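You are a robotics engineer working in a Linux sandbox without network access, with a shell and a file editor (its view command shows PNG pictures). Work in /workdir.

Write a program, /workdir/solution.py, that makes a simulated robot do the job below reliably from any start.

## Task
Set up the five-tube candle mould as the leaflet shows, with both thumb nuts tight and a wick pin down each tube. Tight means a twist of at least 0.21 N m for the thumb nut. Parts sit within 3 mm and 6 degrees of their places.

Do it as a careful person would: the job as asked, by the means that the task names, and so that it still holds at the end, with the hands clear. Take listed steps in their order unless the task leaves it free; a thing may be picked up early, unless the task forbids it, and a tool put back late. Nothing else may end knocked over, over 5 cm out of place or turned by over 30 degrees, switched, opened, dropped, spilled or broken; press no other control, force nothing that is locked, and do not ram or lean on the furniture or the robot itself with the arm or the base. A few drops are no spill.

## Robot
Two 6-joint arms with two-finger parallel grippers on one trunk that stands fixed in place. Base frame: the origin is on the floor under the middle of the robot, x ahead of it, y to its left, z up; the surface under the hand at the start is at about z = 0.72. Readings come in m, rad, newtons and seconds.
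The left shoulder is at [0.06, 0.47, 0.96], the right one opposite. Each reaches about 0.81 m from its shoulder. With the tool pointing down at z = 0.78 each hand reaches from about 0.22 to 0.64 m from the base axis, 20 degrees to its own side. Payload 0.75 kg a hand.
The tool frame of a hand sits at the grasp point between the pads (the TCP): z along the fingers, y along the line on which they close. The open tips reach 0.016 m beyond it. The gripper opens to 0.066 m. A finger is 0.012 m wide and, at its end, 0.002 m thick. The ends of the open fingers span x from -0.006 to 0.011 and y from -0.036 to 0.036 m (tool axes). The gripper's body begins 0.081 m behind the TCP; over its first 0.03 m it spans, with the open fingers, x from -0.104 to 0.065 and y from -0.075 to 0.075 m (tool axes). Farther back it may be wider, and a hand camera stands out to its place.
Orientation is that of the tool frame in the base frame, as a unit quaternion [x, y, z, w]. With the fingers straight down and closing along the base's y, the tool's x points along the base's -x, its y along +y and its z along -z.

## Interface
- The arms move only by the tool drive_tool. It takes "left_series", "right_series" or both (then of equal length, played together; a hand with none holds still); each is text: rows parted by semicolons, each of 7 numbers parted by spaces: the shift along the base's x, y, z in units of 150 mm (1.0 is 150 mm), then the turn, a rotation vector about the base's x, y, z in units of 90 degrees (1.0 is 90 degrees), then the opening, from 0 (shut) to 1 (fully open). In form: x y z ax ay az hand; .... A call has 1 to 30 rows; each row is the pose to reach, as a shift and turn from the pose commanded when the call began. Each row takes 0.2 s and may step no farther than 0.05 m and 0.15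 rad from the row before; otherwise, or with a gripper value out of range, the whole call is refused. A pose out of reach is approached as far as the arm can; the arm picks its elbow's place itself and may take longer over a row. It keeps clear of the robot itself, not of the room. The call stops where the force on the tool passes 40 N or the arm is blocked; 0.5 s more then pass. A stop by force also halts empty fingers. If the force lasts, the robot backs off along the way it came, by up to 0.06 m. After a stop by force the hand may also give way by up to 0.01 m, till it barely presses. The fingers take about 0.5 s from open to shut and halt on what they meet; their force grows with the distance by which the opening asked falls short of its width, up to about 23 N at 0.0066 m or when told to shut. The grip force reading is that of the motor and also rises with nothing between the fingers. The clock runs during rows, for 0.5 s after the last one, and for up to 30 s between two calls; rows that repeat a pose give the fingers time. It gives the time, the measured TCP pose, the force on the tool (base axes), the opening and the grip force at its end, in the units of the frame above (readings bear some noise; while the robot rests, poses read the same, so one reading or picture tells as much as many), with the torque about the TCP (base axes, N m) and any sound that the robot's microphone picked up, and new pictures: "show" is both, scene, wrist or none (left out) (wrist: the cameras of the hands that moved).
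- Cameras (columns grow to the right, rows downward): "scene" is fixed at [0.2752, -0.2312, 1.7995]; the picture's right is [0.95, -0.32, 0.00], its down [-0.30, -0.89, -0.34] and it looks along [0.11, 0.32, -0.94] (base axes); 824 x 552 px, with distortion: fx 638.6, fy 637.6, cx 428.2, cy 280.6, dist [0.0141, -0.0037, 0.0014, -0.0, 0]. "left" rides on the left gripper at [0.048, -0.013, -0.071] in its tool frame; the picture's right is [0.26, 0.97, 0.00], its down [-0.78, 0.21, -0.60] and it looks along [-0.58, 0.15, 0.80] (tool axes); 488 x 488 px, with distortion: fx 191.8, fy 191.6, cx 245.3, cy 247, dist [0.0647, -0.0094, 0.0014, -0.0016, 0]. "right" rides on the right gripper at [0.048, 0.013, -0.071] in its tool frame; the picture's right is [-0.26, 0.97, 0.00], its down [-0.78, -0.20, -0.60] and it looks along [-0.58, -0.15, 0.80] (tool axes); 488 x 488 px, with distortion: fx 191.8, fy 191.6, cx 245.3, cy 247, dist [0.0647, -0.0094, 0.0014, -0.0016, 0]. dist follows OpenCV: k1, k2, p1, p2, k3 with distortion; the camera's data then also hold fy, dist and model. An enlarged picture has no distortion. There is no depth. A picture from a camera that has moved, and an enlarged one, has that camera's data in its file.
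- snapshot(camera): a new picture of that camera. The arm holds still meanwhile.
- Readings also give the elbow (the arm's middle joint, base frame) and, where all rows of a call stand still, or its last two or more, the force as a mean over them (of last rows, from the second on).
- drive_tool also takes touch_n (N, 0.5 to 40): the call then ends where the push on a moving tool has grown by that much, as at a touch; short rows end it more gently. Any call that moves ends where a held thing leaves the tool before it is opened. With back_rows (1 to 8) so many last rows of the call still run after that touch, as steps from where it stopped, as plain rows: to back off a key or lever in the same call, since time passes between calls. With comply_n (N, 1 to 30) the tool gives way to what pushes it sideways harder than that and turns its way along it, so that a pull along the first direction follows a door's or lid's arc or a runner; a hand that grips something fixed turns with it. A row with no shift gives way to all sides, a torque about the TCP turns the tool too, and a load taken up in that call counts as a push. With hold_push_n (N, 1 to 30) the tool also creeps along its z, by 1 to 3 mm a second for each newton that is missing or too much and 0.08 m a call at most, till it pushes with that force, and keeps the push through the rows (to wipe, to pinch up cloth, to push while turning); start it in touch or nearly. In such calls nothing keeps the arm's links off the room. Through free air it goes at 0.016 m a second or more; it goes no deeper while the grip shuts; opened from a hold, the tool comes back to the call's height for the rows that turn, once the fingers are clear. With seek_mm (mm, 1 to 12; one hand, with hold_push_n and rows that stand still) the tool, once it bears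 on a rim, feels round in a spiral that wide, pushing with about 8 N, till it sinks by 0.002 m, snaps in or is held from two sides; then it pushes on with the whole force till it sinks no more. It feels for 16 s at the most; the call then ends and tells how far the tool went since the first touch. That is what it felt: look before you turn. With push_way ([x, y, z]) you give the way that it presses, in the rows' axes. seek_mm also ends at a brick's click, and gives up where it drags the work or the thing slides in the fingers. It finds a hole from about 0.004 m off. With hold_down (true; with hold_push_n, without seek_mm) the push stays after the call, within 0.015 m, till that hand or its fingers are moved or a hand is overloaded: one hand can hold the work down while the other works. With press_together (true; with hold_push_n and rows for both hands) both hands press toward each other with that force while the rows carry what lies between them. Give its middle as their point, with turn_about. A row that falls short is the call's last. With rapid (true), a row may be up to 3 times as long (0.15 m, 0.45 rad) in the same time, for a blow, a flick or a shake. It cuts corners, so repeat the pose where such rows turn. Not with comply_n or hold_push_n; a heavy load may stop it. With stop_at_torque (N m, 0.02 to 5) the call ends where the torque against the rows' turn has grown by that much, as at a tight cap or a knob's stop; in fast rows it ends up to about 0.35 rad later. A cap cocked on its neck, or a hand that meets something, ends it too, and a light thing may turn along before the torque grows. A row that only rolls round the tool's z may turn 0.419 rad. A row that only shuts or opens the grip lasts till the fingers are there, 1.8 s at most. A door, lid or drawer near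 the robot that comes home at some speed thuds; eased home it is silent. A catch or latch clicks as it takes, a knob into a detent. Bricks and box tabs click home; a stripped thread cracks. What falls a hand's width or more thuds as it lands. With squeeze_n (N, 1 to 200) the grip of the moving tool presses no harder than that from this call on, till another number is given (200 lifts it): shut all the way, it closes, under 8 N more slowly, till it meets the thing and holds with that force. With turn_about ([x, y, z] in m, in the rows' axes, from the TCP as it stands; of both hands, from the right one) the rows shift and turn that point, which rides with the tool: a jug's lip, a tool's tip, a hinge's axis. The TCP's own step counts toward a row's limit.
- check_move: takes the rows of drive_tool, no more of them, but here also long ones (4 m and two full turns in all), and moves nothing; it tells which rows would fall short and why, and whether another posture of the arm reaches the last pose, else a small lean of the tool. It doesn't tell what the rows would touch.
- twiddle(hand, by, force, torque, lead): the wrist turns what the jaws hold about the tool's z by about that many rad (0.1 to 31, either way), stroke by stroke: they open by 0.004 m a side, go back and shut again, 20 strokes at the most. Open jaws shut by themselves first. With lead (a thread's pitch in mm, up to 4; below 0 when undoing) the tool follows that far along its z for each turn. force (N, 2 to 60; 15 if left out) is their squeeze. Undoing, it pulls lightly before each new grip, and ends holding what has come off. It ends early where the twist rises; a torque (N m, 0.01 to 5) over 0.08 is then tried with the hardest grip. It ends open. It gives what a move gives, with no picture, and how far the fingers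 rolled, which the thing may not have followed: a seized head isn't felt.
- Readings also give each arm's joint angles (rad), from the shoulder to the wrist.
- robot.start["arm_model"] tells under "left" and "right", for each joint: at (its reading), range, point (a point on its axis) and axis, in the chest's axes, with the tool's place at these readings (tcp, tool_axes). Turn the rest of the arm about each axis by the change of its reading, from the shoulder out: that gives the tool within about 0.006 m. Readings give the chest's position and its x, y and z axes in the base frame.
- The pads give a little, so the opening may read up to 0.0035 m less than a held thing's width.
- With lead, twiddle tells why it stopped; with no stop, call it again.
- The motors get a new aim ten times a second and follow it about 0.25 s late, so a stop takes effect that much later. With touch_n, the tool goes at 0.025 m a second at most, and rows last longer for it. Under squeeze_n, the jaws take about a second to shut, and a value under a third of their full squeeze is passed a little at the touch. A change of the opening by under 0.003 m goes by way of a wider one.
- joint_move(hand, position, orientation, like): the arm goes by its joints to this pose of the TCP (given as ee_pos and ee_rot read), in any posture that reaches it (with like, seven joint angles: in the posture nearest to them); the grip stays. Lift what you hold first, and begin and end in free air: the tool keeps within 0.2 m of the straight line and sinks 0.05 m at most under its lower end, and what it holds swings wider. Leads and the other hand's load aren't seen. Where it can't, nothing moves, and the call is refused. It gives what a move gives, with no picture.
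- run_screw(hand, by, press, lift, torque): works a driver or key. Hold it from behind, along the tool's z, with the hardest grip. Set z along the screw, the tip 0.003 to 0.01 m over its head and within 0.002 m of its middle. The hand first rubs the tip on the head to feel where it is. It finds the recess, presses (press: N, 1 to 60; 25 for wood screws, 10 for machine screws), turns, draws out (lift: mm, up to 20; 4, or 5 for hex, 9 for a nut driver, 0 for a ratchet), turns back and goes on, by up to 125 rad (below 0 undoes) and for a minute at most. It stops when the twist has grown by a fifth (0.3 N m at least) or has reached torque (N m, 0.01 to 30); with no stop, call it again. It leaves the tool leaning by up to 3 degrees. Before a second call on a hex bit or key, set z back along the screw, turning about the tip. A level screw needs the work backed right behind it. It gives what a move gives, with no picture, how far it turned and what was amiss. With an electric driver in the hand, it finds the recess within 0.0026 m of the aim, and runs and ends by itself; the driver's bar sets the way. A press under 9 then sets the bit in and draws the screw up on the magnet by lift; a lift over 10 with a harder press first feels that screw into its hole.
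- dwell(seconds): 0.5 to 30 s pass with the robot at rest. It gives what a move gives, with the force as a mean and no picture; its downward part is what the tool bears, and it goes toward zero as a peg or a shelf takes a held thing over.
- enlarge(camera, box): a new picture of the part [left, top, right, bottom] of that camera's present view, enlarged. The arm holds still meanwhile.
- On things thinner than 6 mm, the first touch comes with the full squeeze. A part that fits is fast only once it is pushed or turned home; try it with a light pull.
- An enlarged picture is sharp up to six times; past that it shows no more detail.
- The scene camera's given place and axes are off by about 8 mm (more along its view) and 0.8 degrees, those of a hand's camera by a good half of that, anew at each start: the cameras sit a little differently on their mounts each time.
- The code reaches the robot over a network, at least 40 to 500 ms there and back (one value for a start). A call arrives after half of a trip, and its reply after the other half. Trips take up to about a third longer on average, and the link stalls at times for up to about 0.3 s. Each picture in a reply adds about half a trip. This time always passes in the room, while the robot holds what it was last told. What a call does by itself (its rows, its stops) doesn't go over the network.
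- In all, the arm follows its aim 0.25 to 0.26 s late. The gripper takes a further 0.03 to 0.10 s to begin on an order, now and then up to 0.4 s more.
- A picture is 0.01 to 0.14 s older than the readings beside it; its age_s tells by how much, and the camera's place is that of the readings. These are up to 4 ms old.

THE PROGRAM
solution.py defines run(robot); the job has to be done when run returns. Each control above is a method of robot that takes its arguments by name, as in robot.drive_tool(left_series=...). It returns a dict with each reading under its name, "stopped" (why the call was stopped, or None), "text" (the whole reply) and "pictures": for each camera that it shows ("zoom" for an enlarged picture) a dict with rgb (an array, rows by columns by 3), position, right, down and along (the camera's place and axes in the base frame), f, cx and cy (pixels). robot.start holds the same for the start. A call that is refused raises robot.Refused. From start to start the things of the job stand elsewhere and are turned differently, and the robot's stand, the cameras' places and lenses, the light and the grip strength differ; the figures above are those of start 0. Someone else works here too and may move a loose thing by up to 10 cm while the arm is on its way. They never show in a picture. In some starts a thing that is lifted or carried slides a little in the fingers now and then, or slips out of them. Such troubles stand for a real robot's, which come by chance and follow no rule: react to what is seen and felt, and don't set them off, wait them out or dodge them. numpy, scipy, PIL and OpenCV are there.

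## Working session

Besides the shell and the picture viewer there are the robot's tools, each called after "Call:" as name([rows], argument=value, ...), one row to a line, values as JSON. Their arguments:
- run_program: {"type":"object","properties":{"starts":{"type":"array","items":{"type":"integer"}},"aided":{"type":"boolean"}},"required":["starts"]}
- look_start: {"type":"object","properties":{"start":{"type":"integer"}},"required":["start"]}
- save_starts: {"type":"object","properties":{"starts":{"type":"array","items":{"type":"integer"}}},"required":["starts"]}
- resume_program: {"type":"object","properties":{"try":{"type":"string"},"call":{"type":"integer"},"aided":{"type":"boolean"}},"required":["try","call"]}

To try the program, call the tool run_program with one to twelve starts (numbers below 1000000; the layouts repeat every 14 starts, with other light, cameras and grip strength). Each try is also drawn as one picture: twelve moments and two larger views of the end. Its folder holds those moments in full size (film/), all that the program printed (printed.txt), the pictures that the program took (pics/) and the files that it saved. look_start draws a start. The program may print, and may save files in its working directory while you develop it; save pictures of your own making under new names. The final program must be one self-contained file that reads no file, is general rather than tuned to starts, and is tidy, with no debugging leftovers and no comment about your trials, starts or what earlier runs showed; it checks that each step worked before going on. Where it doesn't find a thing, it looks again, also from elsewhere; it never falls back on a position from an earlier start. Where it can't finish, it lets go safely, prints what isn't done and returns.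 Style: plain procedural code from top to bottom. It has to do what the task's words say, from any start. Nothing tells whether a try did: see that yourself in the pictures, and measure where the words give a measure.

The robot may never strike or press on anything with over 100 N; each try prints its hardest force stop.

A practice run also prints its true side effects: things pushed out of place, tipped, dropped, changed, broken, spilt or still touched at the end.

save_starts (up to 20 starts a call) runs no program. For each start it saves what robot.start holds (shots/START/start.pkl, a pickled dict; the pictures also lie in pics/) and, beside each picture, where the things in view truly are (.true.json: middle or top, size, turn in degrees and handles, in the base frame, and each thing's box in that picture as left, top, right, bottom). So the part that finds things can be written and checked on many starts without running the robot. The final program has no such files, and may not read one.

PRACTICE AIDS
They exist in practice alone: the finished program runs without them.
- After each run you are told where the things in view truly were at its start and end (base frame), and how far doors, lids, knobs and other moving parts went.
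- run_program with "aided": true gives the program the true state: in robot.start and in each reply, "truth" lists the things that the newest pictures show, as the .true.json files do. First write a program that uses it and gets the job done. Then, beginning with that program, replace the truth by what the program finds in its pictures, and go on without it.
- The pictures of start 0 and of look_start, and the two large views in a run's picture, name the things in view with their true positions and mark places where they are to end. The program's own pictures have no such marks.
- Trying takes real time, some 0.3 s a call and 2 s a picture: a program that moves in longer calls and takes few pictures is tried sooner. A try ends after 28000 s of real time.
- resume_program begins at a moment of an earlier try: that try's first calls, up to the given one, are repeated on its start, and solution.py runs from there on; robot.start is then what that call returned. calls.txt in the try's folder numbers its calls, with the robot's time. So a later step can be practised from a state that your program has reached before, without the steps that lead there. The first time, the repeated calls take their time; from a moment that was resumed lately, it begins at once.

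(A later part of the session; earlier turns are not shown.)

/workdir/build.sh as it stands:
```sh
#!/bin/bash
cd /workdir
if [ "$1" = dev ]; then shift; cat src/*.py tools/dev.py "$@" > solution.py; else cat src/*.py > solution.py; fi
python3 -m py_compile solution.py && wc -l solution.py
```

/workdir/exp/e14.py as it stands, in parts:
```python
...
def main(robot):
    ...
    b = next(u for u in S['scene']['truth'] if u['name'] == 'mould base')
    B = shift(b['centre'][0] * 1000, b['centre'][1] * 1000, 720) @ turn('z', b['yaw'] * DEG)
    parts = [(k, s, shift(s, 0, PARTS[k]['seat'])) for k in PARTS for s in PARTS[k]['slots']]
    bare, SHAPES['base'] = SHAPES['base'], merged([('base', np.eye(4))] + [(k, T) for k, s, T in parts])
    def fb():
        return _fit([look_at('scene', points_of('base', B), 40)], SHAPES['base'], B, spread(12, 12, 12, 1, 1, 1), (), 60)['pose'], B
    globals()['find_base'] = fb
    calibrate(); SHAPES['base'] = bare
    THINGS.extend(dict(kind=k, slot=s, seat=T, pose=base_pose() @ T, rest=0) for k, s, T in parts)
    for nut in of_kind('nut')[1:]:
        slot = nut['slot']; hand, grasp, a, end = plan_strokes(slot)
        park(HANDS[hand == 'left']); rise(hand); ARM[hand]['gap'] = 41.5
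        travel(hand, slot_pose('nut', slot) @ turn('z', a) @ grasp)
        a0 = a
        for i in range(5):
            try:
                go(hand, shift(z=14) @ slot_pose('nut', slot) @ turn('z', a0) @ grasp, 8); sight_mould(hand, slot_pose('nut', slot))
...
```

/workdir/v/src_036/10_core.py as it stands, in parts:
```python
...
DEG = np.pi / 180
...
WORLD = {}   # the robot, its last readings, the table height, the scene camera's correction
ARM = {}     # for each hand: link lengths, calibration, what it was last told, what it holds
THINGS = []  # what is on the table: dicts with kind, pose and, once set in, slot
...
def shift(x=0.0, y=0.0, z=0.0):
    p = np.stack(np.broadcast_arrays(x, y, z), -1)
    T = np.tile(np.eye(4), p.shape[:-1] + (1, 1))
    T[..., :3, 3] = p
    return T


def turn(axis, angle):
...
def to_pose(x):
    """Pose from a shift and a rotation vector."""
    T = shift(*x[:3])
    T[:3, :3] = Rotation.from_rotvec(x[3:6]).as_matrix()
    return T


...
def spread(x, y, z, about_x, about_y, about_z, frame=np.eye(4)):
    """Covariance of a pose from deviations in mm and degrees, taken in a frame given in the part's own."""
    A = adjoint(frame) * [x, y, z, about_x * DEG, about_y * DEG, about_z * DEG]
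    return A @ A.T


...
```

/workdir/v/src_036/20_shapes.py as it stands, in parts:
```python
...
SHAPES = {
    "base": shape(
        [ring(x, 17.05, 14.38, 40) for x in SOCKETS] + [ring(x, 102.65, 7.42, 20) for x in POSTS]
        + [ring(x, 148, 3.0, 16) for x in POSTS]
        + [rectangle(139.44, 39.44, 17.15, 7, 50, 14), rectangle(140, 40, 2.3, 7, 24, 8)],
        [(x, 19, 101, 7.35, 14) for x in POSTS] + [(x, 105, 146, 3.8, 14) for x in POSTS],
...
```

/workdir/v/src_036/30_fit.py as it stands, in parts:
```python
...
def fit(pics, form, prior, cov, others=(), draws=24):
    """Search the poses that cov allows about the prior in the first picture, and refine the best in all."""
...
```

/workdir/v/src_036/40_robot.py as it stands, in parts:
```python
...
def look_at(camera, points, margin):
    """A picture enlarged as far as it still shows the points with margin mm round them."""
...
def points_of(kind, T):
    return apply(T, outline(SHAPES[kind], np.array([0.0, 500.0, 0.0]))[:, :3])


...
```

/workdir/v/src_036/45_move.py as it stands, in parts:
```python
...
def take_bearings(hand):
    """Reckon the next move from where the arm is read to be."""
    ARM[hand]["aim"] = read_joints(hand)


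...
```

```bash
cd /workdir && grep -n "^def " solution.py | sed -n 45,200p | tr '\n' ';' ; echo; n=$(grep -n "^def calibrate" solution.py | cut -d: -f1); sed -n "$((n-110)),$((n+50))p" solution.py; tail -30 runs/039*/printed.txt
```

```text
479:def tool_pose(hand):;483:def hand_camera(hand, read):;488:def finger_gap(hand):;492:def set_up(robot):;513:def limb(a, b, radius):;518:def robot_screens(camera):;532:def enlarged(camera, box):;544:def lens_pixels(camera, points):;555:def look_at(camera, points, margin):;565:def points_of(kind, T):;569:def mosaic(camera, points, across):;584:def joined(tiles):;601:def droop(hand, q):;610:def aimed_pose(hand):;614:def take_bearings(hand):;619:def drive(hand, path, **options):;644:def eased(rows):;651:def slide(hand, goal, pace, **options):;659:def go(hand, goal, pace=25):;671:def level_miss(tool, goal, points):;675:def height_over(hand, goal, points):;679:def wrist_turn(hand, q, points, wanted):;685:def step_down(hand, goal, points, height, within):;697:def way_out(tool):;703:def line_up(hand, goal, points, height, within, way=UP):;722:def wiggle(hand, points, radius):;733:def lower(hand, goal, points, floor=-8, guided=False):;763:def grip(hand, gap, **options):;771:def lowest(poses, gap, load=()):;777:def raised(poses, gap, load=()):;782:def load_points(hand):;787:def rise(hand):;796:def travel(hand, goal):;814:def park(hand):;851:def bed_of(thing):;856:def colour_mask(rgb, kind):;864:def coloured(kind, points):;868:def colour_share(pic, thing):;876:def top_view(pic, z, step):;886:def template(kind, T, eye, step):;907:def changed_parts(pic):;919:def may_have_fallen(kind, pose):;926:def candidates(pic, kind, known, n, way=0):;958:def of_kind(kind):;962:def loose(kind=None):;966:def forget(thing):;971:def besides(thing):;975:def base_pose():;979:def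 mould_shape():;983:def set_base(pose):;989:def middle_of(kind, pose):;994:def impossible(kind, pose):;1011:def rest_doubt(thing, across, up, pitch=2.0):;1023:def seat_fit(pic, kind, slot, others):;1031:def askew_fit(pic, kind, place):;1044:def search(pic, kind, thorough):;1080:def least_score(thing):;1085:def in_plain_view(pic, thing):;1091:def take_stock(pic):;1115:def find_mould(pic):;1127:def table_points():;1132:def overview():;1141:def nearest_hand(pose):;1145:def hover(hand, place):;1157:def look_closer(place, reach=170, hints=()):;1165:def missing():;1169:def survey():;1195:def calibration_views(hand, base, n):;1219:def solve_calibration(sightings, base):;1246:def find_base():;1265:def calibrate():;1316:def slot_pose(kind, slot):;1320:def grasps(kind, centre=0):;1335:def spins(kind):;1339:def clearance(hand, tool, gap, things):;1362:def pose_costs(hand, tool, kind, grasp, room, things, spare=1.0):;1383:def plan(kind, source, target, things, centre=0):;1402:def leave_pose(hand, target):;1411:def plan_strokes(slot):;1431:def free_spots(thing, hands, n):;1458:def open_slots(kind):;1463:def halts_for(thing, hands):;1470:def plan_halt(thing, target, later=()):;1482:def in_the_way(thing):;1495:def plan_drag(nut):;1519:def fallen_grasps(thing):;1534:def hands_apart(first, second, gap):;1544:def stand_off(hand, tool):;1548:def meeting_poses(kind, left, right):;1566:def plan_leaving(hand, thing, grasp, halts):;1577:def plan_pass(thing, givings):;1605:def sight(hand, thing, doubt):;1611:def resight(hand, thing, doubt):;1621:def sight_mould(hand, near):;1634:def rolled_flat(hand):;1642:def sight_held(hand):;1658:def shut_on(hand, thing, hold, squeeze=200):;1668:def close_in(hand, thing, tool, squeeze):;1683:def seize(hand, thing, tool, squeeze=200):;1692:def on_mould(kind,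 pose):;1696:def pin_depth(pose):;1701:def take(hand, thing, tool):;1715:def carry_over(hand, target):;1725:def tool_for(hand, target, planned):;1734:def let_go(hand):;1747:def lead_ends(kind):;1752:def lead_points(thing):;1756:def lay_down(hand, goal):;1762:def set_down(hand, spot):;1767:def put_down(hand):;1788:def sight_seat(hand, slot, planned):;1807:def aim_for(kind, slot):;1812:def off_seat(kind, slot, pose):;1817:def sits_true(kind, slot, pose):;1822:def check_seat(hand, thing, slot):;1838:def straight_down(hand, seat, depth):;1846:def straighten(hand, seat, depth):;1858:def enter(hand, goal, depth, stir, by):;1867:def lower_on_posts(hand, goal, depth, stir):;1879:def lower_pin(hand, goal, depth, stir=0.0):;1907:def set_in(hand, slot):;1933:def push_home(thing, slot):;1951:def drag_out(nut):;1973:def look_alikes(thing):;1984:def locate(thing):;2002:def take_over(hand, thing, grasp):;2017:def pass_over(thing, way):;2040:def swing(hand, grasp, angle, rise, pace, **options):;2048:def screw_down(thing, slot):;2100:def has_entered(thing, slot):;2108:def leave_at_halt(thing, way):;2117:def move_to_halt(thing, way):;2122:def stand_up(thing):;2137:def make_room(thing):;2151:def fit_one(kind):;2174:def lay_ready():;2189:def parts_to_fit():;2193:def next_step():;2222:def run(robot):;


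def look_closer(place, reach=170, hints=()):
    """Take stock of the table round a place with the camera of the nearer hand, helped by the scene camera's hints."""
    hand = nearest_hand(shift(*place))
    hover(hand, place)
    hints = [t for t in hints if norm(middle_of(t["kind"], t["pose"]) - place) < reach / 2]
    take_stock(dict(look_at(hand, place, reach), area=(place[:2] - 1.5 * reach, place[:2] + 1.5 * reach), hints=hints))


def missing():
    return [kind for kind in PARTS if len(of_kind(kind)) < COUNT[kind]]


def survey():
    """Find out how things stand; what the scene camera misses or only suspects is sought with the hands' cameras."""
    pic = overview()
    pic["changed"] = changed_parts(pic)
    find_mould(pic)
    take_stock(pic)
    if any(ARM[hand]["held"] for hand in HANDS):
        return
    suspects = [hit for kind in missing() for hit in search(pic, kind, True)[:3] if hit["score"] > 0.25]
    hints = [hit for hit in suspects if hit["score"] > 0.48]
    mistaken = [middle_of(t["kind"], t["pose"]) for t in WORLD["lost"] if t["rest"]]
    suspects.sort(key=lambda hit: sum(norm(middle_of(hit["kind"], hit["pose"]) - place) < 40 for place in mistaken))
    suspects += [t for t in WORLD["lost"] if t["kind"] in missing()][-2:] + of_kind("base")
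    places = [(middle_of(t["kind"], t["pose"]), 45 + np.ptp(SHAPES[t["kind"]]["edges"], axis=0).max() / 2) for t in suspects]
    grid = [np.array([x, y, WORLD["table"]]) for x in (300, 470, 640) for y in (-380, -130, 130, 380)]
    for place, reach in places + [(p, 170) for p in sorted(grid, key=lambda p: norm(p - places[0][0]))]:
        if missing():
            look_closer(place, reach, hints)


# ---------------------------------------------------------------- calibrating on the mould base
# The unknowns are the base's place and turn, and for each arm six joint offsets and the camera's seat.

ARM_SPREAD = np.r_[np.array([1.2, 0.5, 0.8, 3, 0.8, 3]) * DEG, 5, 5, 5, np.full(3, 0.35 * DEG)]


def calibration_views(hand, base, n):
    """Joint angles, well above the table, from which the hand's camera sees the base in the most varied ways."""
    q = np.random.default_rng(0).uniform(JOINT_LOW + 0.1, JOINT_HIGH - 0.1, (150000, 6))
    tool = forward(hand, q)
    seen = (inv(tool @ ARM[hand]["mount"]) @ base @ [0, 0, 30, 1])[:, :3]
    height = lowest(tool, FULL_GAP)
    usable = ((height > CLEAR_HEIGHT + 25) & (height < 300) & (tool[:, 0, 3] > 210) & (tool[:, 0, 3] < 580)
              & (np.abs(tool[:, 1, 3]) < 480) & (tool[:, 2, 2] < -0.72)
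              & (np.abs(seen[:, 0]) < 0.4 * seen[:, 2]) & (np.abs(seen[:, 1] + 0.35 * seen[:, 2]) < 0.22 * seen[:, 2]))
    chosen = np.flatnonzero(usable)[:400]
    gains = []
    for i in chosen:
        J = adjoint(inv(base) @ tool[i]) @ np.c_[jacobian(hand, q[i]), np.eye(6)] * ARM_SPREAD
        J = np.c_[J, np.eye(6)[:, [0, 1, 2, 5]] * [10, 10, 10, 0.02]] * np.array([1, 1, 1, 150, 150, 150])[:, None]
        gains.append(J.T @ J * (800 / norm(seen[i])) ** 2)
    known, views = np.eye(16), []
    for _ in range(min(n, len(gains))):
        best = np.linalg.slogdet(known + gains)[1].argmax()
        known = known + gains[best]
        gains[best] = gains[best] * 0
        views.append(q[chosen[best]])
    return sorted(views, key=lambda view: view[5])


def solve_calibration(sightings, base):
    """Set the arms' calibration from sightings of the base and the fingertips, and give the base's pose."""
    scale = np.r_[15, 15, 8, 2 * DEG, ARM_SPREAD, ARM_SPREAD]
    terms = []
    for hand, what, pic, found in sightings:
        in_camera = inv(pic["pose"]) @ found["pose"]
        cov = inv(found["info"] + 1e-6 * np.eye(6)) + spread(0.25, 0.25, 0.25, 0.06, 0.06, 0.06, inv(in_camera))
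        terms.append((hand, what, pic["read"], in_camera, inv(np.linalg.cholesky(cov))))

    def adopt(x):
        x = x * scale
        for hand, part in zip(HANDS, (x[4:16], x[16:])):
            ARM[hand].update(offset=part[:6], remount=to_pose(part[6:]))
        return base @ shift(*x[:3]) @ turn("z", x[3])

    def misfit(x):
        pose, rows = adopt(x), [x]
        for hand, what, read, in_camera, weight in terms:
            arm = ARM[hand]
            camera = inv(pose) @ hand_camera(hand, read) if what == "base" else arm["mount"] @ arm["remount"]
            miss = weight @ to_vector(camera @ in_camera)
            rows.append(miss / (1 + miss @ miss / 40) ** 0.25)
        return np.concatenate(rows)

    return adopt(least_squares(misfit, np.zeros(len(scale)), method="lm", ftol=1e-4).x)


def find_base():
    """The base's pose as the scene camera sees it, and as it would then stand on the table.

    After a setback a hand's camera suggests further places.
    """
    pic = overview()
    fits = [fit([pic], SHAPES["base"], T, spread(5, 5, 12, 1, 1, 1.5)) for T in candidates(pic, "base", [], 4)]
    if WORLD["setbacks"]:
        hand = HANDS[WORLD["setbacks"] % 2]
        place = np.array([400, -100 * SIDE[hand], WORLD["table"]])
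        hover(hand, place)
        fits += [fit([pic], SHAPES["base"], T, spread(20, 20, 12, 1, 1, 4), draws=100)
                 for T in candidates(look_at(hand, place, 300), "base", [], 2)]
    if all(found["score"] < 0.45 for found in fits):
        raise Trouble("the mould base is not in sight")
    seen = max(fits, key=lambda found: found["score"])["pose"]
    return seen, shift(*onto_plane(pic, project(pic, seen[:3, 3]), WORLD["table"])) @ turn("z", yaw_of(seen))


def calibrate():
    """Find the base, then learn from views of it where the hands and the three cameras truly are."""
    seen, first = find_base()
    base, sightings = first, []
    for hand in HANDS:
        ARM[hand]["gap"], good = 50.0, 0
        for q in calibration_views(hand, base, 7):
            travel(hand, forward(hand, q))
            pic = look_at(hand, points_of("base", base), 40 if good < 2 else 20)
            doubt = spread(10, 10, 10, 3, 3, 3, inv(base) @ pic["pose"]) * (1 if good < 2 else 0.4)
            found = fit([pic], SHAPES["base"], base, doubt, draws=60)
            if found["score"] > 0.42:
                sightings.append((hand, "base", pic, found))
                good += 1
            if sum(s[:2] == (hand, "tips") for s in sightings) < 3:
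                tips = fingertips(finger_gap(hand))
                pic = dict(look_at(hand, apply(tool_pose(hand), tips["edges"][:, :3]), 5), screens=[])
                found = fit([pic], tips, pic["tool"], spread(5, 5, 5, 0.4, 0.4, 0.4), draws=40)
                if found["score"] > 0.55:
                    sightings.append((hand, "tips", pic, found))
            base = solve_calibration(sightings, first)
        park(hand)
        if good < 4:
            raise Trouble("the %s hand's camera can't make out the mould base" % hand)
    pic = look_at("scene", points_of("base", base), 40)
    found = fit([pic], SHAPES["base"], base, spread(12, 12, 12, 1, 1, 1), draws=60)
    before, after = (onto_plane(pic, project(pic, points_of("base", T)), base[2, 3]) for T in (seen, found["pose"]))
    if np.median(norm(after - before, axis=1)) > 2:
        raise Trouble("the mould base has been moved")
    WORLD["table"] = base[2, 3]
    WORLD["scene"] = base @ inv(found["pose"]) @ WORLD["scene"]
    THINGS.append({"kind": "base", "pose": base, "slot": 0, "seat": np.eye(4)})


# ---------------------------------------------------------------- planning how to take and set a part
# For each part: where along the base it goes and at what height, how far it slides into its seat and how
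# well it must be lined up for that, its width between the fingers, and the height at which the pads take it.

PARTS = {
    "seal": {"slots": SOCKETS, "seat": 10, "depth": 7, "play": 0.5, "width": 26, "hold": 15.5},
    "tube": {"slots": SOCKETS, "seat": 28, "depth": 12, "play": 0.5, "width": 24, "hold": 62},
    "trough": {"slots": (0,), "seat": 102.6, "depth": 45.5, "play": 0.7, "width": 48, "hold": 11},
    "bar": {"slots": (0,), "seat": 112.6, "depth": 35.5, "play": 0.7, "width": 18, "hold": 17},
    "nut": {"slots": POSTS, "seat": 134.6, "depth": 5.5, "play": 0.5, "width": 27.5, "hold": 9.5},
    "pin": {"slots": SOCKETS, "seat": 28.6, "depth": 106, "play": 0.9, "width": 13, "hold": 116},
}
THREAD, PITCH, TIGHT, WRIST_FRICTION = 8.0, 1.25, 0.21, 0.16
PAD = np.array([3.0, 0.0, 10.0])
TAKE_ROOM, LEAVE_ROOM, NEAR_HOME = 14, 7, 3.2


-120 left seen [-0.2  0.   0.   0.2 -0.3  2.3] base yaw -89.2 [('pouring trough', [0.507, 0.096, 0.834], -88.0, 0)]
   hand turned -5 deg, gap 25.0, force 33, Mz -0.35, stopped in row 4 (left hand): the torque grew by the amount asked; the
-120 left seen [-0.3  0.1  0.1  0.1 -0.4  2.5] base yaw -89.2 [('pouring trough', [0.507, 0.096, 0.834], -88.0, 0)]
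   hand turned -5 deg, gap 25.0, force 33, Mz -0.28, stopped in row 4 (left hand): the torque grew by the amount asked; the
-120 left seen [-0.2  0.1  0.9  0.3 -0.3  3.9] base yaw -89.2 [('pouring trough', [0.507, 0.096, 0.834], -88.0, 0)]
120 right seen [ 0.1  0.5  1.7  0.1  0.4 -8.4] base yaw -89.3 [('pouring trough', [0.507, 0.096, 0.834], -88.0, 0)]
   hand turned -45 deg, gap 0.0, force 26, Mz -0.04, stopped in row 22 (right hand): the held thing left the tool; the comm
); sight_mould(hand, slot_pose('nut', slot))
                                                                              ~~~~~~~~~~~^^^^^^^^^^^^^^^^^^^^^^^^^^^^^^
  File "solution.py", line 2270, in g
    try: r = f(*a, **k)
             ~^^^^^^^^^
  File "solution.py", line 1630, in sight_mould
    raise Trouble("the mould is not where it was")
<run_path>.Trouble: the mould is not where it was

real 180 cpu 39 sim 2852
```

```bash
cd /workdir && n=$(grep -n "^def plan_strokes" solution.py | cut -d: -f1); sed -n "$((n-25)),$((n+150))p" solution.py
```

```text
    poses, awkward = grasps(kind, centre)
    for i in np.argsort(awkward):
        for hand in HANDS:
            if awkward[i] < best["cost"]:
                take, leave = source @ spins(kind) @ poses[i], target @ spins(kind) @ poses[i]
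                if (joint_room(hand, inverse(hand, leave)) > 0).any():
                    taking = pose_costs(hand, take, kind, poses[i], TAKE_ROOM, things)
                    taking[(inv(source) @ take)[:, 0, 3] * centre < -400] = np.inf
                    if awkward[i] + taking.min() < best["cost"]:
                        leaving = pose_costs(hand, shift(z=3) @ leave, kind, poses[i], LEAVE_ROOM, things)
                        cost = awkward[i] + taking.min() + leaving.min()
                        if cost < best["cost"]:
                            best = {"cost": cost, "hand": hand, "take": take[taking.argmin()]}
    return best


def leave_pose(hand, target):
    """The best tool pose that sets the held part at the target, as it now lies in the fingers, or None."""
    thing = ARM[hand]["held"]
    grasp = inv(thing["in_hand"])
    tools = target @ spins(thing["kind"]) @ grasp
    costs = pose_costs(hand, shift(z=3) @ tools, thing["kind"], grasp, LEAVE_ROOM, besides(thing), -1.5)
    return tools[costs.argmin()] if costs.min() < np.inf else None


def plan_strokes(slot):
    """The hand, its grasp, and the angles from and to which it can best turn a nut; a stretched arm is unsteady."""
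    best, others = (-np.inf,), [t for t in THINGS if t["kind"] != "nut"]
    for hand in HANDS:
        for grasp, awkward in zip(*grasps("nut")):
            grasp = shift(z=0.5) @ grasp @ shift(x=PAD[0])
            tools = slot_pose("nut", slot) @ spins("nut") @ grasp
            usable = pose_costs(hand, shift(z=4) @ tools, "nut", grasp, TAKE_ROOM, others) < np.inf
            q = inverse(hand, tools)
            onward = usable & np.roll(usable, 1) & (np.abs(np.roll(q, 1, 0) - q).max(1) < 0.45)
            for start in np.flatnonzero(onward):
                steps = min(np.roll(onward[::-1], start + 1).argmin(), 28)
                merit = steps / (4 + awkward + 15 * max(0.95 - q[start, 2], 0))
                if merit > best[0]:
                    best = (merit, hand, grasp, start * 10 * DEG, (start - steps) * 10 * DEG)
    if len(best) == 1:
        raise Trouble("no hand can turn the nut")
    return best[1:]


def free_spots(thing, hands, n):
    """Poses on bare table, well clear of other things, that the given hands reach most easily."""
    kind, step = thing["kind"], 5.0
    view, points = top_view(WORLD["overview"], WORLD["table"], step)
    inside = (points[..., 0] > 205) & (points[..., 0] < 630) & (np.abs(points[..., 1] - 40) < 460)
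    tint = np.diff(np.log(view + 4.0), axis=2)
    bare = inside & (norm(tint - np.median(tint[inside], 0), axis=2) < 0.2) & (view.max(2) > 15)
    low, tall = bare.astype("u1"), np.ones(bare.shape, "u1")
    for other in besides(thing):
        corners = points_of(other["kind"], other["pose"])
        cells = cv2.convexHull(((corners - points[0, 0])[:, 1::-1] / step).round().astype("i4"))
        cv2.fillConvexPoly(tall if corners[:, 2].max() > WORLD["table"] + 60 else low, cells, 0)
    low, tall = (cv2.distanceTransform(mask, cv2.DIST_L2, 5) * step for mask in (low, tall))
    far = sum(np.maximum(np.abs(norm(points[..., :2] - ARM[hand]["shoulder"][:2], axis=2) - 410) - 110, 0) for hand in hands)
    spots = []
    for yaw in np.arange(0, 180, 15 if COUNT[kind] == 1 else 180) * DEG:
        footprint = np.zeros((61, 61), "u1")
        cells = (points_of(kind, turn("z", yaw))[:, 1::-1] / step + 30).round().astype("i4")
        cv2.fillConvexPoly(footprint, cv2.convexHull(cells), 1)
        to_low, to_tall = cv2.erode(low, footprint), cv2.erode(tall, footprint)
        merit = np.minimum(to_low, 45) + np.minimum(to_tall, 60) + np.minimum(tall, 115) - far / 2
        merit = np.where(np.minimum(to_low, to_tall) >= 20, merit - norm(points - thing["pose"][:3, 3], axis=2) / 50, -1e3)
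        for cell in map(tuple, np.argwhere((merit == maximum_filter(merit, 9)) & (merit > -1e3))):
            spots.append((merit[cell], shift(*points[cell]) @ turn("z", yaw)))
    return [pose for _, pose in sorted(spots, key=lambda spot: -spot[0])[:n]]


def open_slots(kind):
    taken = [t["slot"] for t in of_kind(kind)]
    return sorted((s for s in PARTS[kind]["slots"] if s not in taken), key=lambda s: slot_pose(kind, s)[1, 3])


def halts_for(thing, hands):
    """Places, each with its slot, where a part can be left for a while. A pin can only stand in a hole of the bar."""
    if thing["kind"] == "pin":
        return [(slot_pose("pin", slot), slot) for slot in open_slots("pin")]
    return [(spot, None) for spot in free_spots(thing, hands, 8)]


def plan_halt(thing, target, later=()):
    """The best way to set a part down so that it can be taken from there to the target."""
    kind, best = thing["kind"], {"cost": np.inf}
    for spot, slot in halts_for(thing, {nearest_hand(thing["pose"]), nearest_hand(target)}):
        onward = plan(kind, spot, target, besides(thing) + list(later))["cost"]
        if onward < best["cost"]:
            first = plan(kind, thing["pose"], spot, besides(thing))
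            if first["cost"] + onward < best["cost"]:
                best = dict(first, cost=first["cost"] + onward, spot=spot, slot=slot)
    return best


def in_the_way(thing):
    """The loose parts without which a hand would get at this one."""
    kind, pose = thing["kind"], thing["pose"]
    kept, movable, blocking = [], [], []
    for other in sorted(besides(thing), key=lambda t: -norm((t["pose"] - pose)[:2, 3])):
        near = norm(points_of(other["kind"], other["pose"]) - pose[:3, 3], axis=1).min() < 230
        (movable if near and other["slot"] is None and other["kind"] in PARTS else kept).append(other)
    if plan(kind, pose, pose, kept)["cost"] < np.inf:
        for other in movable:
            (kept if plan(kind, pose, pose, kept + [other])["cost"] < np.inf else blocking).append(other)
    return blocking


def plan_drag(nut):
    """A pin, the way to take it, and the tool poses in which it hooks the nut and draws it to where a hand gets at it."""
    crowd = np.vstack([points_of(t["kind"], t["pose"]) for t in besides(nut)])[:, :2]
    for length in (60, 90, 120, 160):
        best = (np.inf,)
        for angle in np.arange(0, 360, 15) * DEG:
            steps = np.linspace(0, length, 8)
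            path = shift(steps * np.cos(angle), steps * np.sin(angle)) @ upright(nut["pose"])
            if norm(crowd - path[1:, None, :2, 3], axis=2).min() < 22 or path[-1, 0, 3] > max(path[0, 0, 3] + 20, 640):
                continue
            onward = plan("nut", path[-1], path[-1], besides(nut))["cost"]
            for pin in loose("pin") if onward < min(best[0], 16) else ():
                way = plan("pin", pin["pose"], path[0], besides(pin))
                if way["cost"] < np.inf:
                    grasp = inv(pin["pose"]) @ way["take"]
                    tools = shift(z=3) @ path[:, None] @ spins("pin") @ grasp
                    costs = np.max([pose_costs(way["hand"], row, "pin", grasp, 0, besides(pin)) for row in tools], 0)
                    if onward + way["cost"] + costs.min() < best[0]:
                        best = (onward + way["cost"] + costs.min(), pin, way, tools[[0, -1], costs.argmin()])
        if len(best) > 1:
            return best[1:]
    raise Trouble("no hand gets at the nut")


def fallen_grasps(thing):
    """The ways to pick up a fallen part: hand, tool pose in the part's frame and cost."""
    kind, gap = thing["kind"], PARTS[thing["kind"]]["width"] + TAKE_ROOM
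    holds = RESTS[kind][thing["rest"]][2]
    x, z, yaw, roll, tilt = np.array([(x, z, yaw + half, roll, tilt) for x, z, yaw in holds for half in (0, 180)
                                      for roll in range(-32, 33, 8) for tilt in range(-48, 49, 8)], float).T
    tools = bed_of(thing) @ shift(x, 0, z) @ turn("z", yaw * DEG)
    tools = tools @ turn("x", roll * DEG) @ turn("y", tilt * DEG) @ DOWN @ shift(*-PAD)
    lift = np.maximum(max(points_of(kind, thing["pose"])[:, 2].min() - WORLD["table"] - 1, 1.1) - lowest(tools, gap), 0)
    usable = lift < 4.5
    tools, awkward = (shift(z=lift) @ tools)[usable], (lift + np.abs(roll) / 3 + (x / 45) ** 2)[usable]
    return [(hand, inv(thing["pose"]) @ tool, cost) for hand in HANDS for tool, cost in
            zip(tools, awkward + pose_costs(hand, tools, kind, None, TAKE_ROOM, besides(thing))) if cost < np.inf]


def hands_apart(first, second, gap):
    """The least gap between two hands at these tool poses while either backs off."""
    pieces = [np.array(piece) for piece in hand_pieces(gap)]
    points = np.vstack([np.linspace(piece[:, None], piece[None], 12).reshape(-1, 3) for piece in pieces])
    points = points[np.unique(points // 2, axis=0, return_index=True)[1]]
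    poses = [inv(first @ shift(z=-a)) @ second @ shift(z=-b) for a, b in ((0, 0), (0, 20), (0, 45), (20, 0), (45, 0))]
    points = np.vstack([apply(T, points) for T in poses + [inv(poses[0])]])
    return min((points @ s[:, :3].T + s[:, 3]).max(1).min() for s in map(hull, pieces))


def stand_off(hand, tool):
    return shift(y=-130 * SIDE[hand]) @ tool


def meeting_poses(kind, left, right):
    """Poses in the air in which the hands may hold a part with these two grasps, and the joints' room in each."""
    up = -(left + right)[:3, 2]
    ahead = np.cross(((left - right) @ [0, 0, -200, 1])[:3], up)
    between = shift(*(left + right)[:3, 3] / 2)
    between[:3, :3] = np.transpose([axis / norm(axis) for axis in (ahead, np.cross(up, ahead), up)])
    least, most = (260, -80, 200, -1, -0.9, -0.4), (520, 80, 440, 1, 0.3, 0.4)
    x, y, z, yaw, pitch, roll = WORLD["random"].uniform(least, most, (1500, 6)).T
    poses = shift(x, y, WORLD["table"] + z) @ turn("z", yaw) @ turn("y", pitch) @ turn("x", roll) @ inv(between)
    room = np.sign((poses[:, 0, :3] @ points_of(kind, np.eye(4)).T).min(1) + poses[:, 0, 3] - STAND_EDGE[0])
    for hand, grasp in zip(HANDS, (left, right)):
        tools = np.array([poses @ grasp, poses @ grasp @ shift(z=-50)])
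        q = inverse(hand, np.concatenate([tools, stand_off(hand, tools)]))
        fine = (np.ptp(q, axis=0).max(1) < 1) & (lowest(tools, FULL_GAP, points_of(kind, inv(grasp))).min(0) > CLEAR_HEIGHT)
```

```bash
cd /workdir && sed -n 2040,2100p solution.py; sed -n 2189,2243p solution.py; cat tools/dev.py; head -30 runs/039*/printed.txt | cut -c1-220; echo ----; head -30 runs/040*/printed.txt | cut -c1-220
```

```text
def swing(hand, grasp, angle, rise, pace, **options):
    """Turn the hand about the axis of the nut that it has, or would have, in this grasp."""
    take_bearings(hand)
    way = eased(abs(angle) / pace)
    tools = tool_pose(hand) @ inv(grasp) @ turn("z", way * angle) @ shift(z=way * rise) @ grasp
    return drive(hand, inverse(hand, tools), **options)


def screw_down(thing, slot):
    """Run a nut that stands on its post down the thread, till one fresh grip after another meets the full twist.

    Where the pads slip on it before that, the twist asked is lowered to little more than what makes it tight.
    """
    hand, grasp, start, end = plan_strokes(slot)
    park(HANDS[hand == "left"])
    rise(hand)
    ARM[hand]["gap"] = PARTS["nut"]["width"] + TAKE_ROOM
    height = np.clip((thing["pose"] - slot_pose("nut", slot))[2, 3], 0, THREAD)
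    to_turn, stops, slips = THREAD / PITCH * 2 * np.pi, 0, min(WORLD["setbacks"], 1)
    travel(hand, slot_pose("nut", slot) @ turn("z", start) @ grasp)
    while to_turn > -45:
        go(hand, shift(z=height + 14) @ slot_pose("nut", slot) @ turn("z", start) @ grasp, 8)
        sight_mould(hand, slot_pose("nut", slot))
        thing["pose"] = shift(z=height) @ slot_pose("nut", slot)
        found = sight(hand, thing, spread(0.5, 0.5, 2, 0.7, 0.7, 10))
        if found["score"] < 0.36:
            raise Trouble("the nut is not on its post")
        height = (found["pose"] - slot_pose("nut", slot))[2, 3]
        if stops > 2 and height < 4:
            yaw = yaw_of(inv(base_pose()) @ found["pose"])
            return thing.update(slot=slot, seat=shift(slot, 0, PARTS["nut"]["seat"]) @ turn("z", yaw), pose=found["pose"])
        if stops > 5:
            raise Trouble("the nut binds on its thread")
        tool = shift(z=0.85 * height) @ slot_pose("nut", slot) @ turn("z", start) @ grasp
        line_up(hand, tool, [PAD], 0, 0.7)
        angle, pace = (0.9, 0.06) if stops or slips else (1.9, 0.07) if height < 2 else (np.inf, 0.11)
        angle = min(angle, start - end)
        advance = PITCH * angle / (2 * np.pi)
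        if grip(hand, 0, squeeze_n=200) > 22 and norm((tool_pose(hand) - tool)[:3, 3]) < 4.5:
            go(hand, shift(z=-1.5) @ tool_pose(hand))
            asked = TIGHT * (1.35 if to_turn > -18 and slips < 2 else 1.05)
            stopped = swing(hand, grasp, -angle, -advance, pace, stop_at_torque=asked)
            twist, slid_off = WORLD["readings"][hand + "_moment"][2] - WRIST_FRICTION, finger_gap(hand) < 22
            if stopped and not slid_off or twist > asked:
                stops += 1
            elif slid_off or twist > 0.5 * TIGHT:
                stops, slips = stops + 0.3, slips + 1
            else:
                stops, slips = max(stops - 0.5, 0), max(slips - 0.5, 0)
            height, to_turn = height - advance, to_turn - angle
        else:
            to_turn -= 0.5
        grip(hand, PARTS["nut"]["width"] + TAKE_ROOM)
        turned = start - yaw_of(inv(base_pose()) @ tool_pose(hand) @ inv(grasp))
        swing(hand, grasp, (turned + 0.5) % (2 * np.pi) - 0.5, 14, 0.13)
    raise Trouble("the nut does not get tight")


# ---------------------------------------------------------------- the job

def has_entered(thing, slot):
def parts_to_fit():
    return [kind for kind in PARTS for _ in range(COUNT[kind] - len(of_kind(kind)) + len(loose(kind)))]


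def next_step():
    kind = parts_to_fit()[0]
    if not THINGS:
        calibrate()
    if WORLD.get("surveyed for") != kind:
        survey()
        WORLD["surveyed for"] = kind
    for hand in HANDS:
        held = ARM[hand]["held"]
        if held and held["kind"] == kind == "pin" and not held["rest"] and WORLD["setbacks"] % 2:
            for slot in open_slots(kind)[::-1]:
                if leave_pose(hand, slot_pose(kind, slot)) is not None:
                    return leave_at_halt(held, {"hand": hand, "slot": slot})
        if held:
            put_down(hand)
            if missing():
                survey()
    if parts_to_fit()[0] != kind:
        return
    if WORLD["setbacks"] % 3 != 2 or all(t["rest"] for t in loose(kind)):
        for thing in loose():
            if thing["rest"] and (thing["kind"] != "pin" or kind == "pin"):
                stand_up(thing)
    if kind == "tube" and len(open_slots(kind)) == COUNT[kind]:
        lay_ready()
    if open_slots(kind):
        fit_one(kind)


def run(robot):
    set_up(robot)
    setbacks = (Trouble, robot.Refused, ValueError, cv2.error)
    steps_in_vain, fewest = 0, len(parts_to_fit())
    while parts_to_fit() and steps_in_vain < 12 and not any(thing.get("jammed") for thing in loose()):
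        try:
            next_step()
        except setbacks as trouble:
            print("Setback:", trouble)
            WORLD["setbacks"] += 1
            WORLD["surveyed for"] = None
        steps_in_vain += 1
        if len(parts_to_fit()) < fewest:
            steps_in_vain, WORLD["setbacks"], fewest = 0, 0, len(parts_to_fit())
    for clear in (put_down, put_down, park):
        for hand in HANDS:
            try:
                if ARM[hand]["held"] or clear is park:
                    clear(hand)
            except setbacks as trouble:
                print("Setback:", trouble)
    print("Not done; still to be fitted: " + ", ".join(parts_to_fit()) if parts_to_fit() else "The mould is set up.")


# ================================================================ DEV ONLY
import time, pickle, traceback, os
np.set_printoptions(precision=2, suppress=True, linewidth=220)
cv2.setNumThreads(1)
DEV = dict(n=0, calls=0, log=None, last=None, depth=0)
_print = print
def log(*a):
    DEV['log'].write('%4d %6.1f ' % (DEV['calls'], WORLD.get('readings', {}).get('t', 0)) + '  ' * DEV['depth'] + ' '.join(str(x) for x in a) + '\n'); DEV['log'].flush()
def print(*a):
    log('PRINT', *a); _print(*(str(x)[:100] for x in a))
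def v6(T): return to_vector(T) * [1, 1, 1, 57.3, 57.3, 57.3]
def brief(x):
    if isinstance(x, dict) and 'kind' in x: return '%s@%s' % (x['kind'], x['pose'][:3, 3].round(0))
    if isinstance(x, np.ndarray) and x.shape == (4, 4): return '%s/%.0f' % (x[:3, 3].round(1), min(lean_of(x), np.pi - lean_of(x)) / DEG)
    if isinstance(x, dict): return '{%s}' % ' '.join('%s=%s' % (k, brief(v)) for k, v in x.items() if k in ('cost', 'hand', 'spot', 'score'))
    if isinstance(x, float): return '%.2f' % x
    if isinstance(x, (list, tuple, np.ndarray)) and len(x) > 6: return '[%d]' % len(x)
    if isinstance(x, (list, tuple)): return '(%s)' % ' '.join(map(brief, x))
    return str(x)
def traced(name):
    f = globals().get(name)
    if f is None: return
    def g(*a, **k):
        log('>' + name, *map(brief, a)); DEV['depth'] += 1
        try: r = f(*a, **k)
        finally: DEV['depth'] -= 1
        if r is not None: log('<' + name, brief(r))
        return r
    globals()[name] = g
_call = call
def call(control, **k):
    r = _call(control, **k); DEV['calls'] += 1
    if control == 'snapshot' and r.get('truth'): DEV['truth'] = r['truth']
    if control in ('drive_tool', 'twiddle', 'dwell'):
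        h = k.get('hand') or ('left' if 'left_series' in k else 'right' if 'right_series' in k else DEV.get('h', 'left')); DEV['h'] = h
        A, T = aimed_pose(h), tool_pose(h)
        snd = [l for l in r['text'].replace('. ', '\n').split('\n') if any(w in l.lower() for w in ('sound', 'click', 'thud', 'crack', 'heard'))]
        log('  .', control[:2], h[0], T[:3, 3].round(1), 'e', (T - A)[:3, 3].round(1), v6(T @ inv(A))[3:].round(1), 'F', np.array(r[h + '_contact_force']).round(0), 'Mz', r[h + '_moment'][2], 'g %.1f' % finger_gap(h), 'f %.0f' % r[h + '_finger_force'], r['stopped'] or '', *snd)
    return r
_fit = fit
def fit(pics, form, prior, cov, others=(), draws=24):
    r = _fit(pics, form, prior, cov, others, draws); pic = pics[0]
    if pic['rgb'].shape[1] < 900 and r['count'] > 11:
        DEV['n'] += 1; z = 1.5
        im = cv2.resize(pic['rgb'][..., ::-1], None, fx=z, fy=z, interpolation=cv2.INTER_CUBIC)
        for u in project(pic, apply(r['pose'], visible_edges(pic, form, r['pose'], others)[:, :3])):
            cv2.circle(im, tuple(int(v) for v in np.round(((u + .5) * z - .5) * 16)), 12, (0, 255, 255), -1, cv2.LINE_AA, 4)
        cv2.putText(im, '%d %.2f' % (DEV['n'], r['score']), (4, 26), 0, .9, (255, 0, 255), 2)
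        cv2.imwrite('f%03d.jpg' % DEV['n'], im, [1, 85])
        pickle.dump(dict(pic={k: v for k, v in pic.items() if k != 'smooth'}, form=form, prior=prior, cov=cov, others=list(others), draws=draws, result=r), DEV['fits'])
        log('  fit f%03d score %.2f n %d d' % (DEV['n'], r['score'], r['count']), v6(inv(prior) @ r['pose']).round(1))
    return r
for _n in 'calibrate survey take set_in set_down sight_seat line_up lower let_go sight_held sight_mould plan_halt screw_down lay_ready park check_seat push_home plan_strokes put_down look_closer drag_out make_room in_the_way find_mould stand_up plan_pass locate take_over pass_over lower_on_posts lower_pin straighten'.split(): traced(_n)
_fit_one = fit_one
def fit_one(*a):
    pickle.dump(dict(ARM=ARM, THINGS=THINGS, WORLD={k: v for k, v in WORLD.items() if k not in ('robot', 'readings', 'overview')}), open('state%04d.pkl' % DEV['calls'], 'wb'))
    log('STEP', *a)
    return _fit_one(*a)
_take_stock = take_stock
def take_stock(pic, *a):
    before = {id(t) for t in THINGS}; keep = list(THINGS); _take_stock(pic, *a)
    log('STOCK gone', *[brief(t) for t in keep if id(t) not in map(id, THINGS)], 'new', *[brief(t) + '/%.0f' % (lean_of(t['pose']) / DEG) for t in THINGS if id(t) not in before and len(before) > 1], 'missing', missing())
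    if pic['rgb'].shape[1] > 900:
        cv2.imwrite('o%04d.jpg' % DEV['calls'], pic['rgb'][..., ::-1], [1, 92])
        pickle.dump(({k: v for k, v in pic.items() if k != 'smooth'}, keep, WORLD['table']), open('o%04d.pkl' % DEV['calls'], 'wb'))
        log('SET', *['%s%.2f/%d' % (t['kind'][:2], f['score'], f['count']) for t in THINGS if t['slot'] is not None for f in [_fit([pic], SHAPES[t['kind']], t['pose'], spread(1, 1, .5, .3, .3, 8 if t['kind'] == 'nut' else .3), besides(t), 6)]])
_run = run
def run(robot):
    DEV.update(log=open('log.txt', 'w'), fits=open('fits.pkl', 'wb'), n=0, calls=0, depth=0); t0 = time.time()
    try: globals().get('main', _run)(robot)
    except Exception: log(traceback.format_exc()); _print(traceback.format_exc()[-400:])
    for h in HANDS: log('CAL', h, ARM[h]['offset'] / DEG, v6(ARM[h]['remount']))
    for t in THINGS: log('THING', t['kind'], t['slot'], v6(t['pose']).round(1), v6(t['seat']).round(1) if t['slot'] is not None else '')
    call('snapshot', camera='scene')
    for u in DEV.get('truth', ()): log('TRUE', u['name'], u.get('centre'), u.get('yaw'), u.get('tilt'))
    _print('real %.0f cpu %.0f sim %.0f' % (time.time() - t0, time.process_time(), WORLD['readings']['t'])); DEV['fits'].close()
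def restore(robot, run, n):
    st = pickle.load(open('/workdir/runs/%s/state%04d.pkl' % (run, n), 'rb'))
    ARM.update(st['ARM']); THINGS[:] = st['THINGS']; WORLD.update(st['WORLD']); WORLD.update(robot=robot, readings=dict(robot.start))
    if 'lenses' not in st: st['lenses'] = {c: robot.snapshot(camera=c)['pictures'][c] for c in ('scene', 'left', 'right')}; DEV['calls'] += 3
    robot.start['pictures'] = st['lenses']
    for h in HANDS: take_bearings(h)
def load_fit(run, n):
    f = open('/workdir/runs/%s/fits.pkl' % run, 'rb')
    for i in range(n): d = pickle.load(f)
    return d
-120 left seen [-0.2  0.   0.   0.2 -0.3  2.3] base yaw -89.2 [('pouring trough', [0.507, 0.096, 0.834], -88.0, 0)]
   hand turned -5 deg, gap 25.0, force 33, Mz -0.35, stopped in row 4 (left hand): the torque grew by the amount asked; the
-120 left seen [-0.3  0.1  0.1  0.1 -0.4  2.5] base yaw -89.2 [('pouring trough', [0.507, 0.096, 0.834], -88.0, 0)]
   hand turned -5 deg, gap 25.0, force 33, Mz -0.28, stopped in row 4 (left hand): the torque grew by the amount asked; the
-120 left seen [-0.2  0.1  0.9  0.3 -0.3  3.9] base yaw -89.2 [('pouring trough', [0.507, 0.096, 0.834], -88.0, 0)]
120 right seen [ 0.1  0.5  1.7  0.1  0.4 -8.4] base yaw -89.3 [('pouring trough', [0.507, 0.096, 0.834], -88.0, 0)]
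   hand turned -45 deg, gap 0.0, force 26, Mz -0.04, stopped in row 22 (right hand): the held thing left the tool; the comm
); sight_mould(hand, slot_pose('nut', slot))
                                                                              ~~~~~~~~~~~^^^^^^^^^^^^^^^^^^^^^^^^^^^^^^
  File "solution.py", line 2270, in g
    try: r = f(*a, **k)
             ~^^^^^^^^^
  File "solution.py", line 1630, in sight_mould
    raise Trouble("the mould is not where it was")
<run_path>.Trouble: the mould is not where it was

real 180 cpu 39 sim 2852
----
; sight_mould(hand, slot_pose('nut', slot))
                                                                               ~~~~~~~~~~~^^^^^^^^^^^^^^^^^^^^^^^^^^^^^^
  File "solution.py", line 2270, in g
    try: r = f(*a, **k)
             ~^^^^^^^^^
  File "solution.py", line 1630, in sight_mould
    raise Trouble("the mould is not where it was")
<run_path>.Trouble: the mould is not where it was

real 116 cpu 40 sim 2806
```

```bash
cd /workdir && grep -E "CAL|THING base|TRUE (mould base|thumb)" runs/039*/log.txt; grep -n "" runs/039*/log.txt | sed -n '/plan_strokes 120/,$p' | head -60 | cut -c1-230; ls runs/036_start126; cat runs/036_start126/printed.txt
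```

```text
  89 2852.2 CAL left [ 2.49  0.46 -0.58 -5.21 -2.71  2.32] [ 3.15  0.27  5.98 -0.04 -0.35  0.06]
  89 2852.2 CAL right [-0.66 -0.3  -0.04  0.77 -0.27 -2.62] [5.92 5.76 5.8  0.19 0.17 0.3 ]
  89 2852.2 THING base 0 [513.4  91.7 721.4   0.    0.  -89.3] [0. 0. 0. 0. 0. 0.]
  90 2852.2 TRUE mould base [0.517, 0.096, 0.794] -84.0 0
77:  69 2811.3 >plan_strokes 120
78:  69 2811.3 <plan_strokes (right [-4.7  0.  19.8]/28 2.97 1.40)
79:  69 2811.3 >park left
80:  70 2814.2     . dr l [512.2 213.5 907.4] e [ 0.   0.4 -4. ] [0.2 0.2 0. ] F [-0.  0. -4.] Mz -0.06 g 42.1 f 0 
81:  71 2821.0     . dr l [  86.8  177.9 1004. ] e [ 26.8 -22.1   4. ] [ 0.1  0.3 15.4] F [ 0. -7.  2.] Mz 0.06 g 42.1 f 0 
82:  72 2822.6     . dr l [  60.4  200.3 1003.9] e [0.4 0.3 3.9] [-0.1  0.2  0.3] F [ 0. -7.  2.] Mz 0.11 g 42.1 f 0 
83:  73 2827.8   . dr r [513.5 -30.1 912.8] e [-0.1  1.8 -0.7] [-0.4  0.4 -0.5] F [-11.  -9.  -0.] Mz -0.06 g 41.7 f 0 
84:  74 2829.6   . dr r [514.5 -31.5 890.6] e [0.8 0.4 1.4] [ 0.2 -0.3 -0.2] F [1. 2. 4.] Mz -0.04 g 41.7 f 0 
85:  74 2829.6 >sight_mould right [514.4 -27.3 855.5]/0
86:  75 2829.6     fit f028 score 0.47 n 577 d [ 1.5  1.2  0.   0.2 -0.2 -0.1]
87:  76 2829.6   fit f029 score 0.56 n 106 d [ 0.1  0.5  1.7  0.1  0.4 -8.4]
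88:  77 2829.6 >line_up right [514.2 -32.9 875.7]/28 ([ 3.  0. 10.]) 0 0.70
89:  78 2832.1     . dr r [513.7 -33.2 881.7] e [-0.5 -0.3 -4. ] [-0.4  0.3  0.5] F [-7. -5.  0.] Mz -0.1 g 41.7 f 0 
90:  79 2833.7     . dr r [515.  -32.9 876.7] e [0.9 0.  0.3] [ 0.1 -0.1 -0.1] F [2. 3. 2.] Mz 0.05 g 41.7 f 0 
91:  80 2834.7     . dr r [513.3 -33.3 874.9] e [-1.1 -0.5 -1.8] [-0.   0.4 -0. ] F [-2. -1.  1.] Mz -0.09 g 41.7 f 0 
92:  81 2835.7     . dr r [513.4 -33.4 874.8] e [-0.6 -0.5 -0.3] [-0.1  0.2  0.1] F [-5. -3.  2.] Mz -0.06 g 41.7 f 0 
93:  82 2836.7     . dr r [514.8 -32.7 873.3] e [ 0.6  0.3 -1.8] [ 0.3 -0.2 -0.2] F [ 1.  2. -0.] Mz -0.05 g 41.7 f 0 
94:  83 2838.0   . dr r [515.3 -32.9 873.3] e [ 1.2  0.1 -1.8] [ 0.3 -0.2 -0.3] F [1. 2. 2.] Mz -0.03 g 25.9 f 33 
95:  84 2839.0   . dr r [515.5 -32.9 873.3] e [ 0.2 -0.   1.5] [ 0. -0. -0.] F [7. 7. 5.] Mz -0.07 g 25.9 f 33 
96:  85 2846.7   . dr r [513.5 -38.3 870.8] e [ 1.  -7.3 -2.5] [-1.2  0.6 -0.1] F [-5. -5. -0.] Mz -0.04 g 0.0 f 26 stopped in row 22 (right hand): the held thing left the tool; the commanded pose is now the measured one
97:  86 2848.1   . dr r [514.5 -38.8 871. ] e [ 1.1 -0.5  0.2] [ 0.1 -0.1  0. ] F [-2. -1. -1.] Mz -0.08 g 41.6 f 0 
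98:  87 2850.6   . dr r [519.1 -44.1 888.4] e [ 1.4 -3.6  3.4] [ 0.  -0.2 -0.2] F [-12.  -9.  -2.] Mz -0.1 g 41.6 f 0 
99:  88 2852.2   . dr r [515.1 -33.5 890. ] e [ 0.9 -0.6  0.3] [ 0.1  0.1 -0. ] F [-9. -7.  1.] Mz 0.05 g 41.6 f 0 
100:  88 2852.2 >sight_mould right [514.9 -28.3 856. ]/0
101:  89 2852.2     fit f030 score 0.20 n 575 d [ 0.1  0.6 -0.1 -0.1  0.1  0.4]
102:  89 2852.2 Traceback (most recent call last):
103:  File "solution.py", line 2315, in run
104:    try: globals().get('main', _run)(robot)
105:         ~~~~~~~~~~~~~~~~~~~~~~~~~~~^^^^^^^
106:  File "solution.py", line 2356, in main
107:    go(hand, shift(z=14) @ slot_pose('nut', slot) @ turn('z', a) @ grasp, 8); sight_mould(hand, slot_pose('nut', slot))
108:                                                                              ~~~~~~~~~~~^^^^^^^^^^^^^^^^^^^^^^^^^^^^^^
109:  File "solution.py", line 2270, in g
110:    try: r = f(*a, **k)
111:             ~^^^^^^^^^
112:  File "solution.py", line 1630, in sight_mould
113:    raise Trouble("the mould is not where it was")
114:<run_path>.Trouble: the mould is not where it was
115:
116:  89 2852.2 CAL left [ 2.49  0.46 -0.58 -5.21 -2.71  2.32] [ 3.15  0.27  5.98 -0.04 -0.35  0.06]
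117:  89 2852.2 CAL right [-0.66 -0.3  -0.04  0.77 -0.27 -2.62] [5.92 5.76 5.8  0.19 0.17 0.3 ]
118:  89 2852.2 THING base 0 [513.4  91.7 721.4   0.    0.  -89.3] [0. 0. 0. 0. 0. 0.]
119:  89 2852.2 THING seal -80 [512.4 171.7 731.4   0.    0.  -89.3] [-80.   0.  10.   0.   0.   0.]
120:  89 2852.2 THING seal -40 [512.9 131.7 731.4   0.    0.  -89.3] [-40.   0.  10.   0.   0.   0.]
121:  89 2852.2 THING seal 0 [513.4  91.7 731.4   0.    0.  -89.3] [ 0.  0. 10.  0.  0.  0.]
122:  89 2852.2 THING seal 40 [513.9  51.7 731.4   0.    0.  -89.3] [40.  0. 10.  0.  0.  0.]
123:  89 2852.2 THING seal 80 [514.4  11.7 731.4   0.    0.  -89.3] [80.  0. 10.  0.  0.  0.]
124:  89 2852.2 THING tube -80 [512.4 171.7 749.4   0.    0.  -89.3] [-80.   0.  28.   0.   0.   0.]
125:  89 2852.2 THING tube -40 [512.9 131.7 749.4   0.    0.  -89.3] [-40.   0.  28.   0.   0.   0.]
126:  89 2852.2 THING tube 0 [513.4  91.7 749.4   0.    0.  -89.3] [ 0.  0. 28.  0.  0.  0.]
127:  89 2852.2 THING tube 40 [513.9  51.7 749.4   0.    0.  -89.3] [40.  0. 28.  0.  0.  0.]
128:  89 2852.2 THING tube 80 [514.4  11.7 749.4   0.    0.  -89.3] [80.  0. 28.  0.  0.  0.]
129:  89 2852.2 THING trough 0 [513.4  91.7 824.    0.    0.  -89.3] [  0.    0.  102.6   0.    0.    0. ]
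130:  89 2852.2 THING bar 0 [513.4  91.7 834.    0.    0.  -89.3] [  0.    0.  112.6   0.    0.    0. ]
131:  89 2852.2 THING nut -120 [511.9 211.7 856.    0.    0.  -89.3] [-120.     0.   134.6    0.     0.     0. ]
132:  89 2852.2 THING nut 120 [514.9 -28.3 856.    0.    0.  -89.3] [120.    0.  134.6   0.    0.    0. ]
133:  89 2852.2 THING pin -80 [512.4 171.7 750.    0.    0.  -89.3] [-80.    0.   28.6   0.    0.    0. ]
134:  89 2852.2 THING pin -40 [512.9 131.7 750.    0.    0.  -89.3] [-40.    0.   28.6   0.    0.    0. ]
135:  89 2852.2 THING pin 0 [513.4  91.7 750.    0.    0.  -89.3] [ 0.   0.  28.6  0.   0.   0. ]
136:  89 2852.2 THING pin 40 [513.9  51.7 750.    0.    0.  -89.3] [40.   0.  28.6  0.   0.   0. ]
calls.txt
film
film.png
pics
printed.txt
solution.py
Setback: the left arm is held back
The mould is set up.
```

```bash
cd /workdir && python3 - <<'E'
s=open('exp/e14.py').read()
old=s[s.index("    def fb():"):s.index("    THINGS.extend")]
new='''    for h, o, m in (('left', [2.49,0.46,-0.58,-5.21,-2.71,2.32], [3.15,0.27,5.98,-0.04,-0.35,0.06]), ('right', [-0.66,-0.3,-0.04,0.77,-0.27,-2.62], [5.92,5.76,5.8,0.19,0.17,0.3])):
        ARM[h].update(offset=np.array(o) * DEG, remount=to_pose(np.array(m) * [1, 1, 1, DEG, DEG, DEG])); take_bearings(h)
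    base = shift(513.4, 91.7, 721.4) @ turn('z', -89.3 * DEG)
    pic = look_at('scene', points_of('base', base), 40)
    found = fit([pic], SHAPES['base'], base, spread(12, 12, 12, 1, 1, 1), draws=60)
    WORLD['table'] = base[2, 3]; WORLD['scene'] = base @ inv(found['pose']) @ WORLD['scene']
    THINGS.append({'kind': 'base', 'pose': base, 'slot': 0, 'seat': np.eye(4)}); SHAPES['base'] = bare
'''
open('exp/e15.py','w').write(s.replace(old,new))
E
./build.sh dev exp/e15.py
```

```text
2374 solution.py
```

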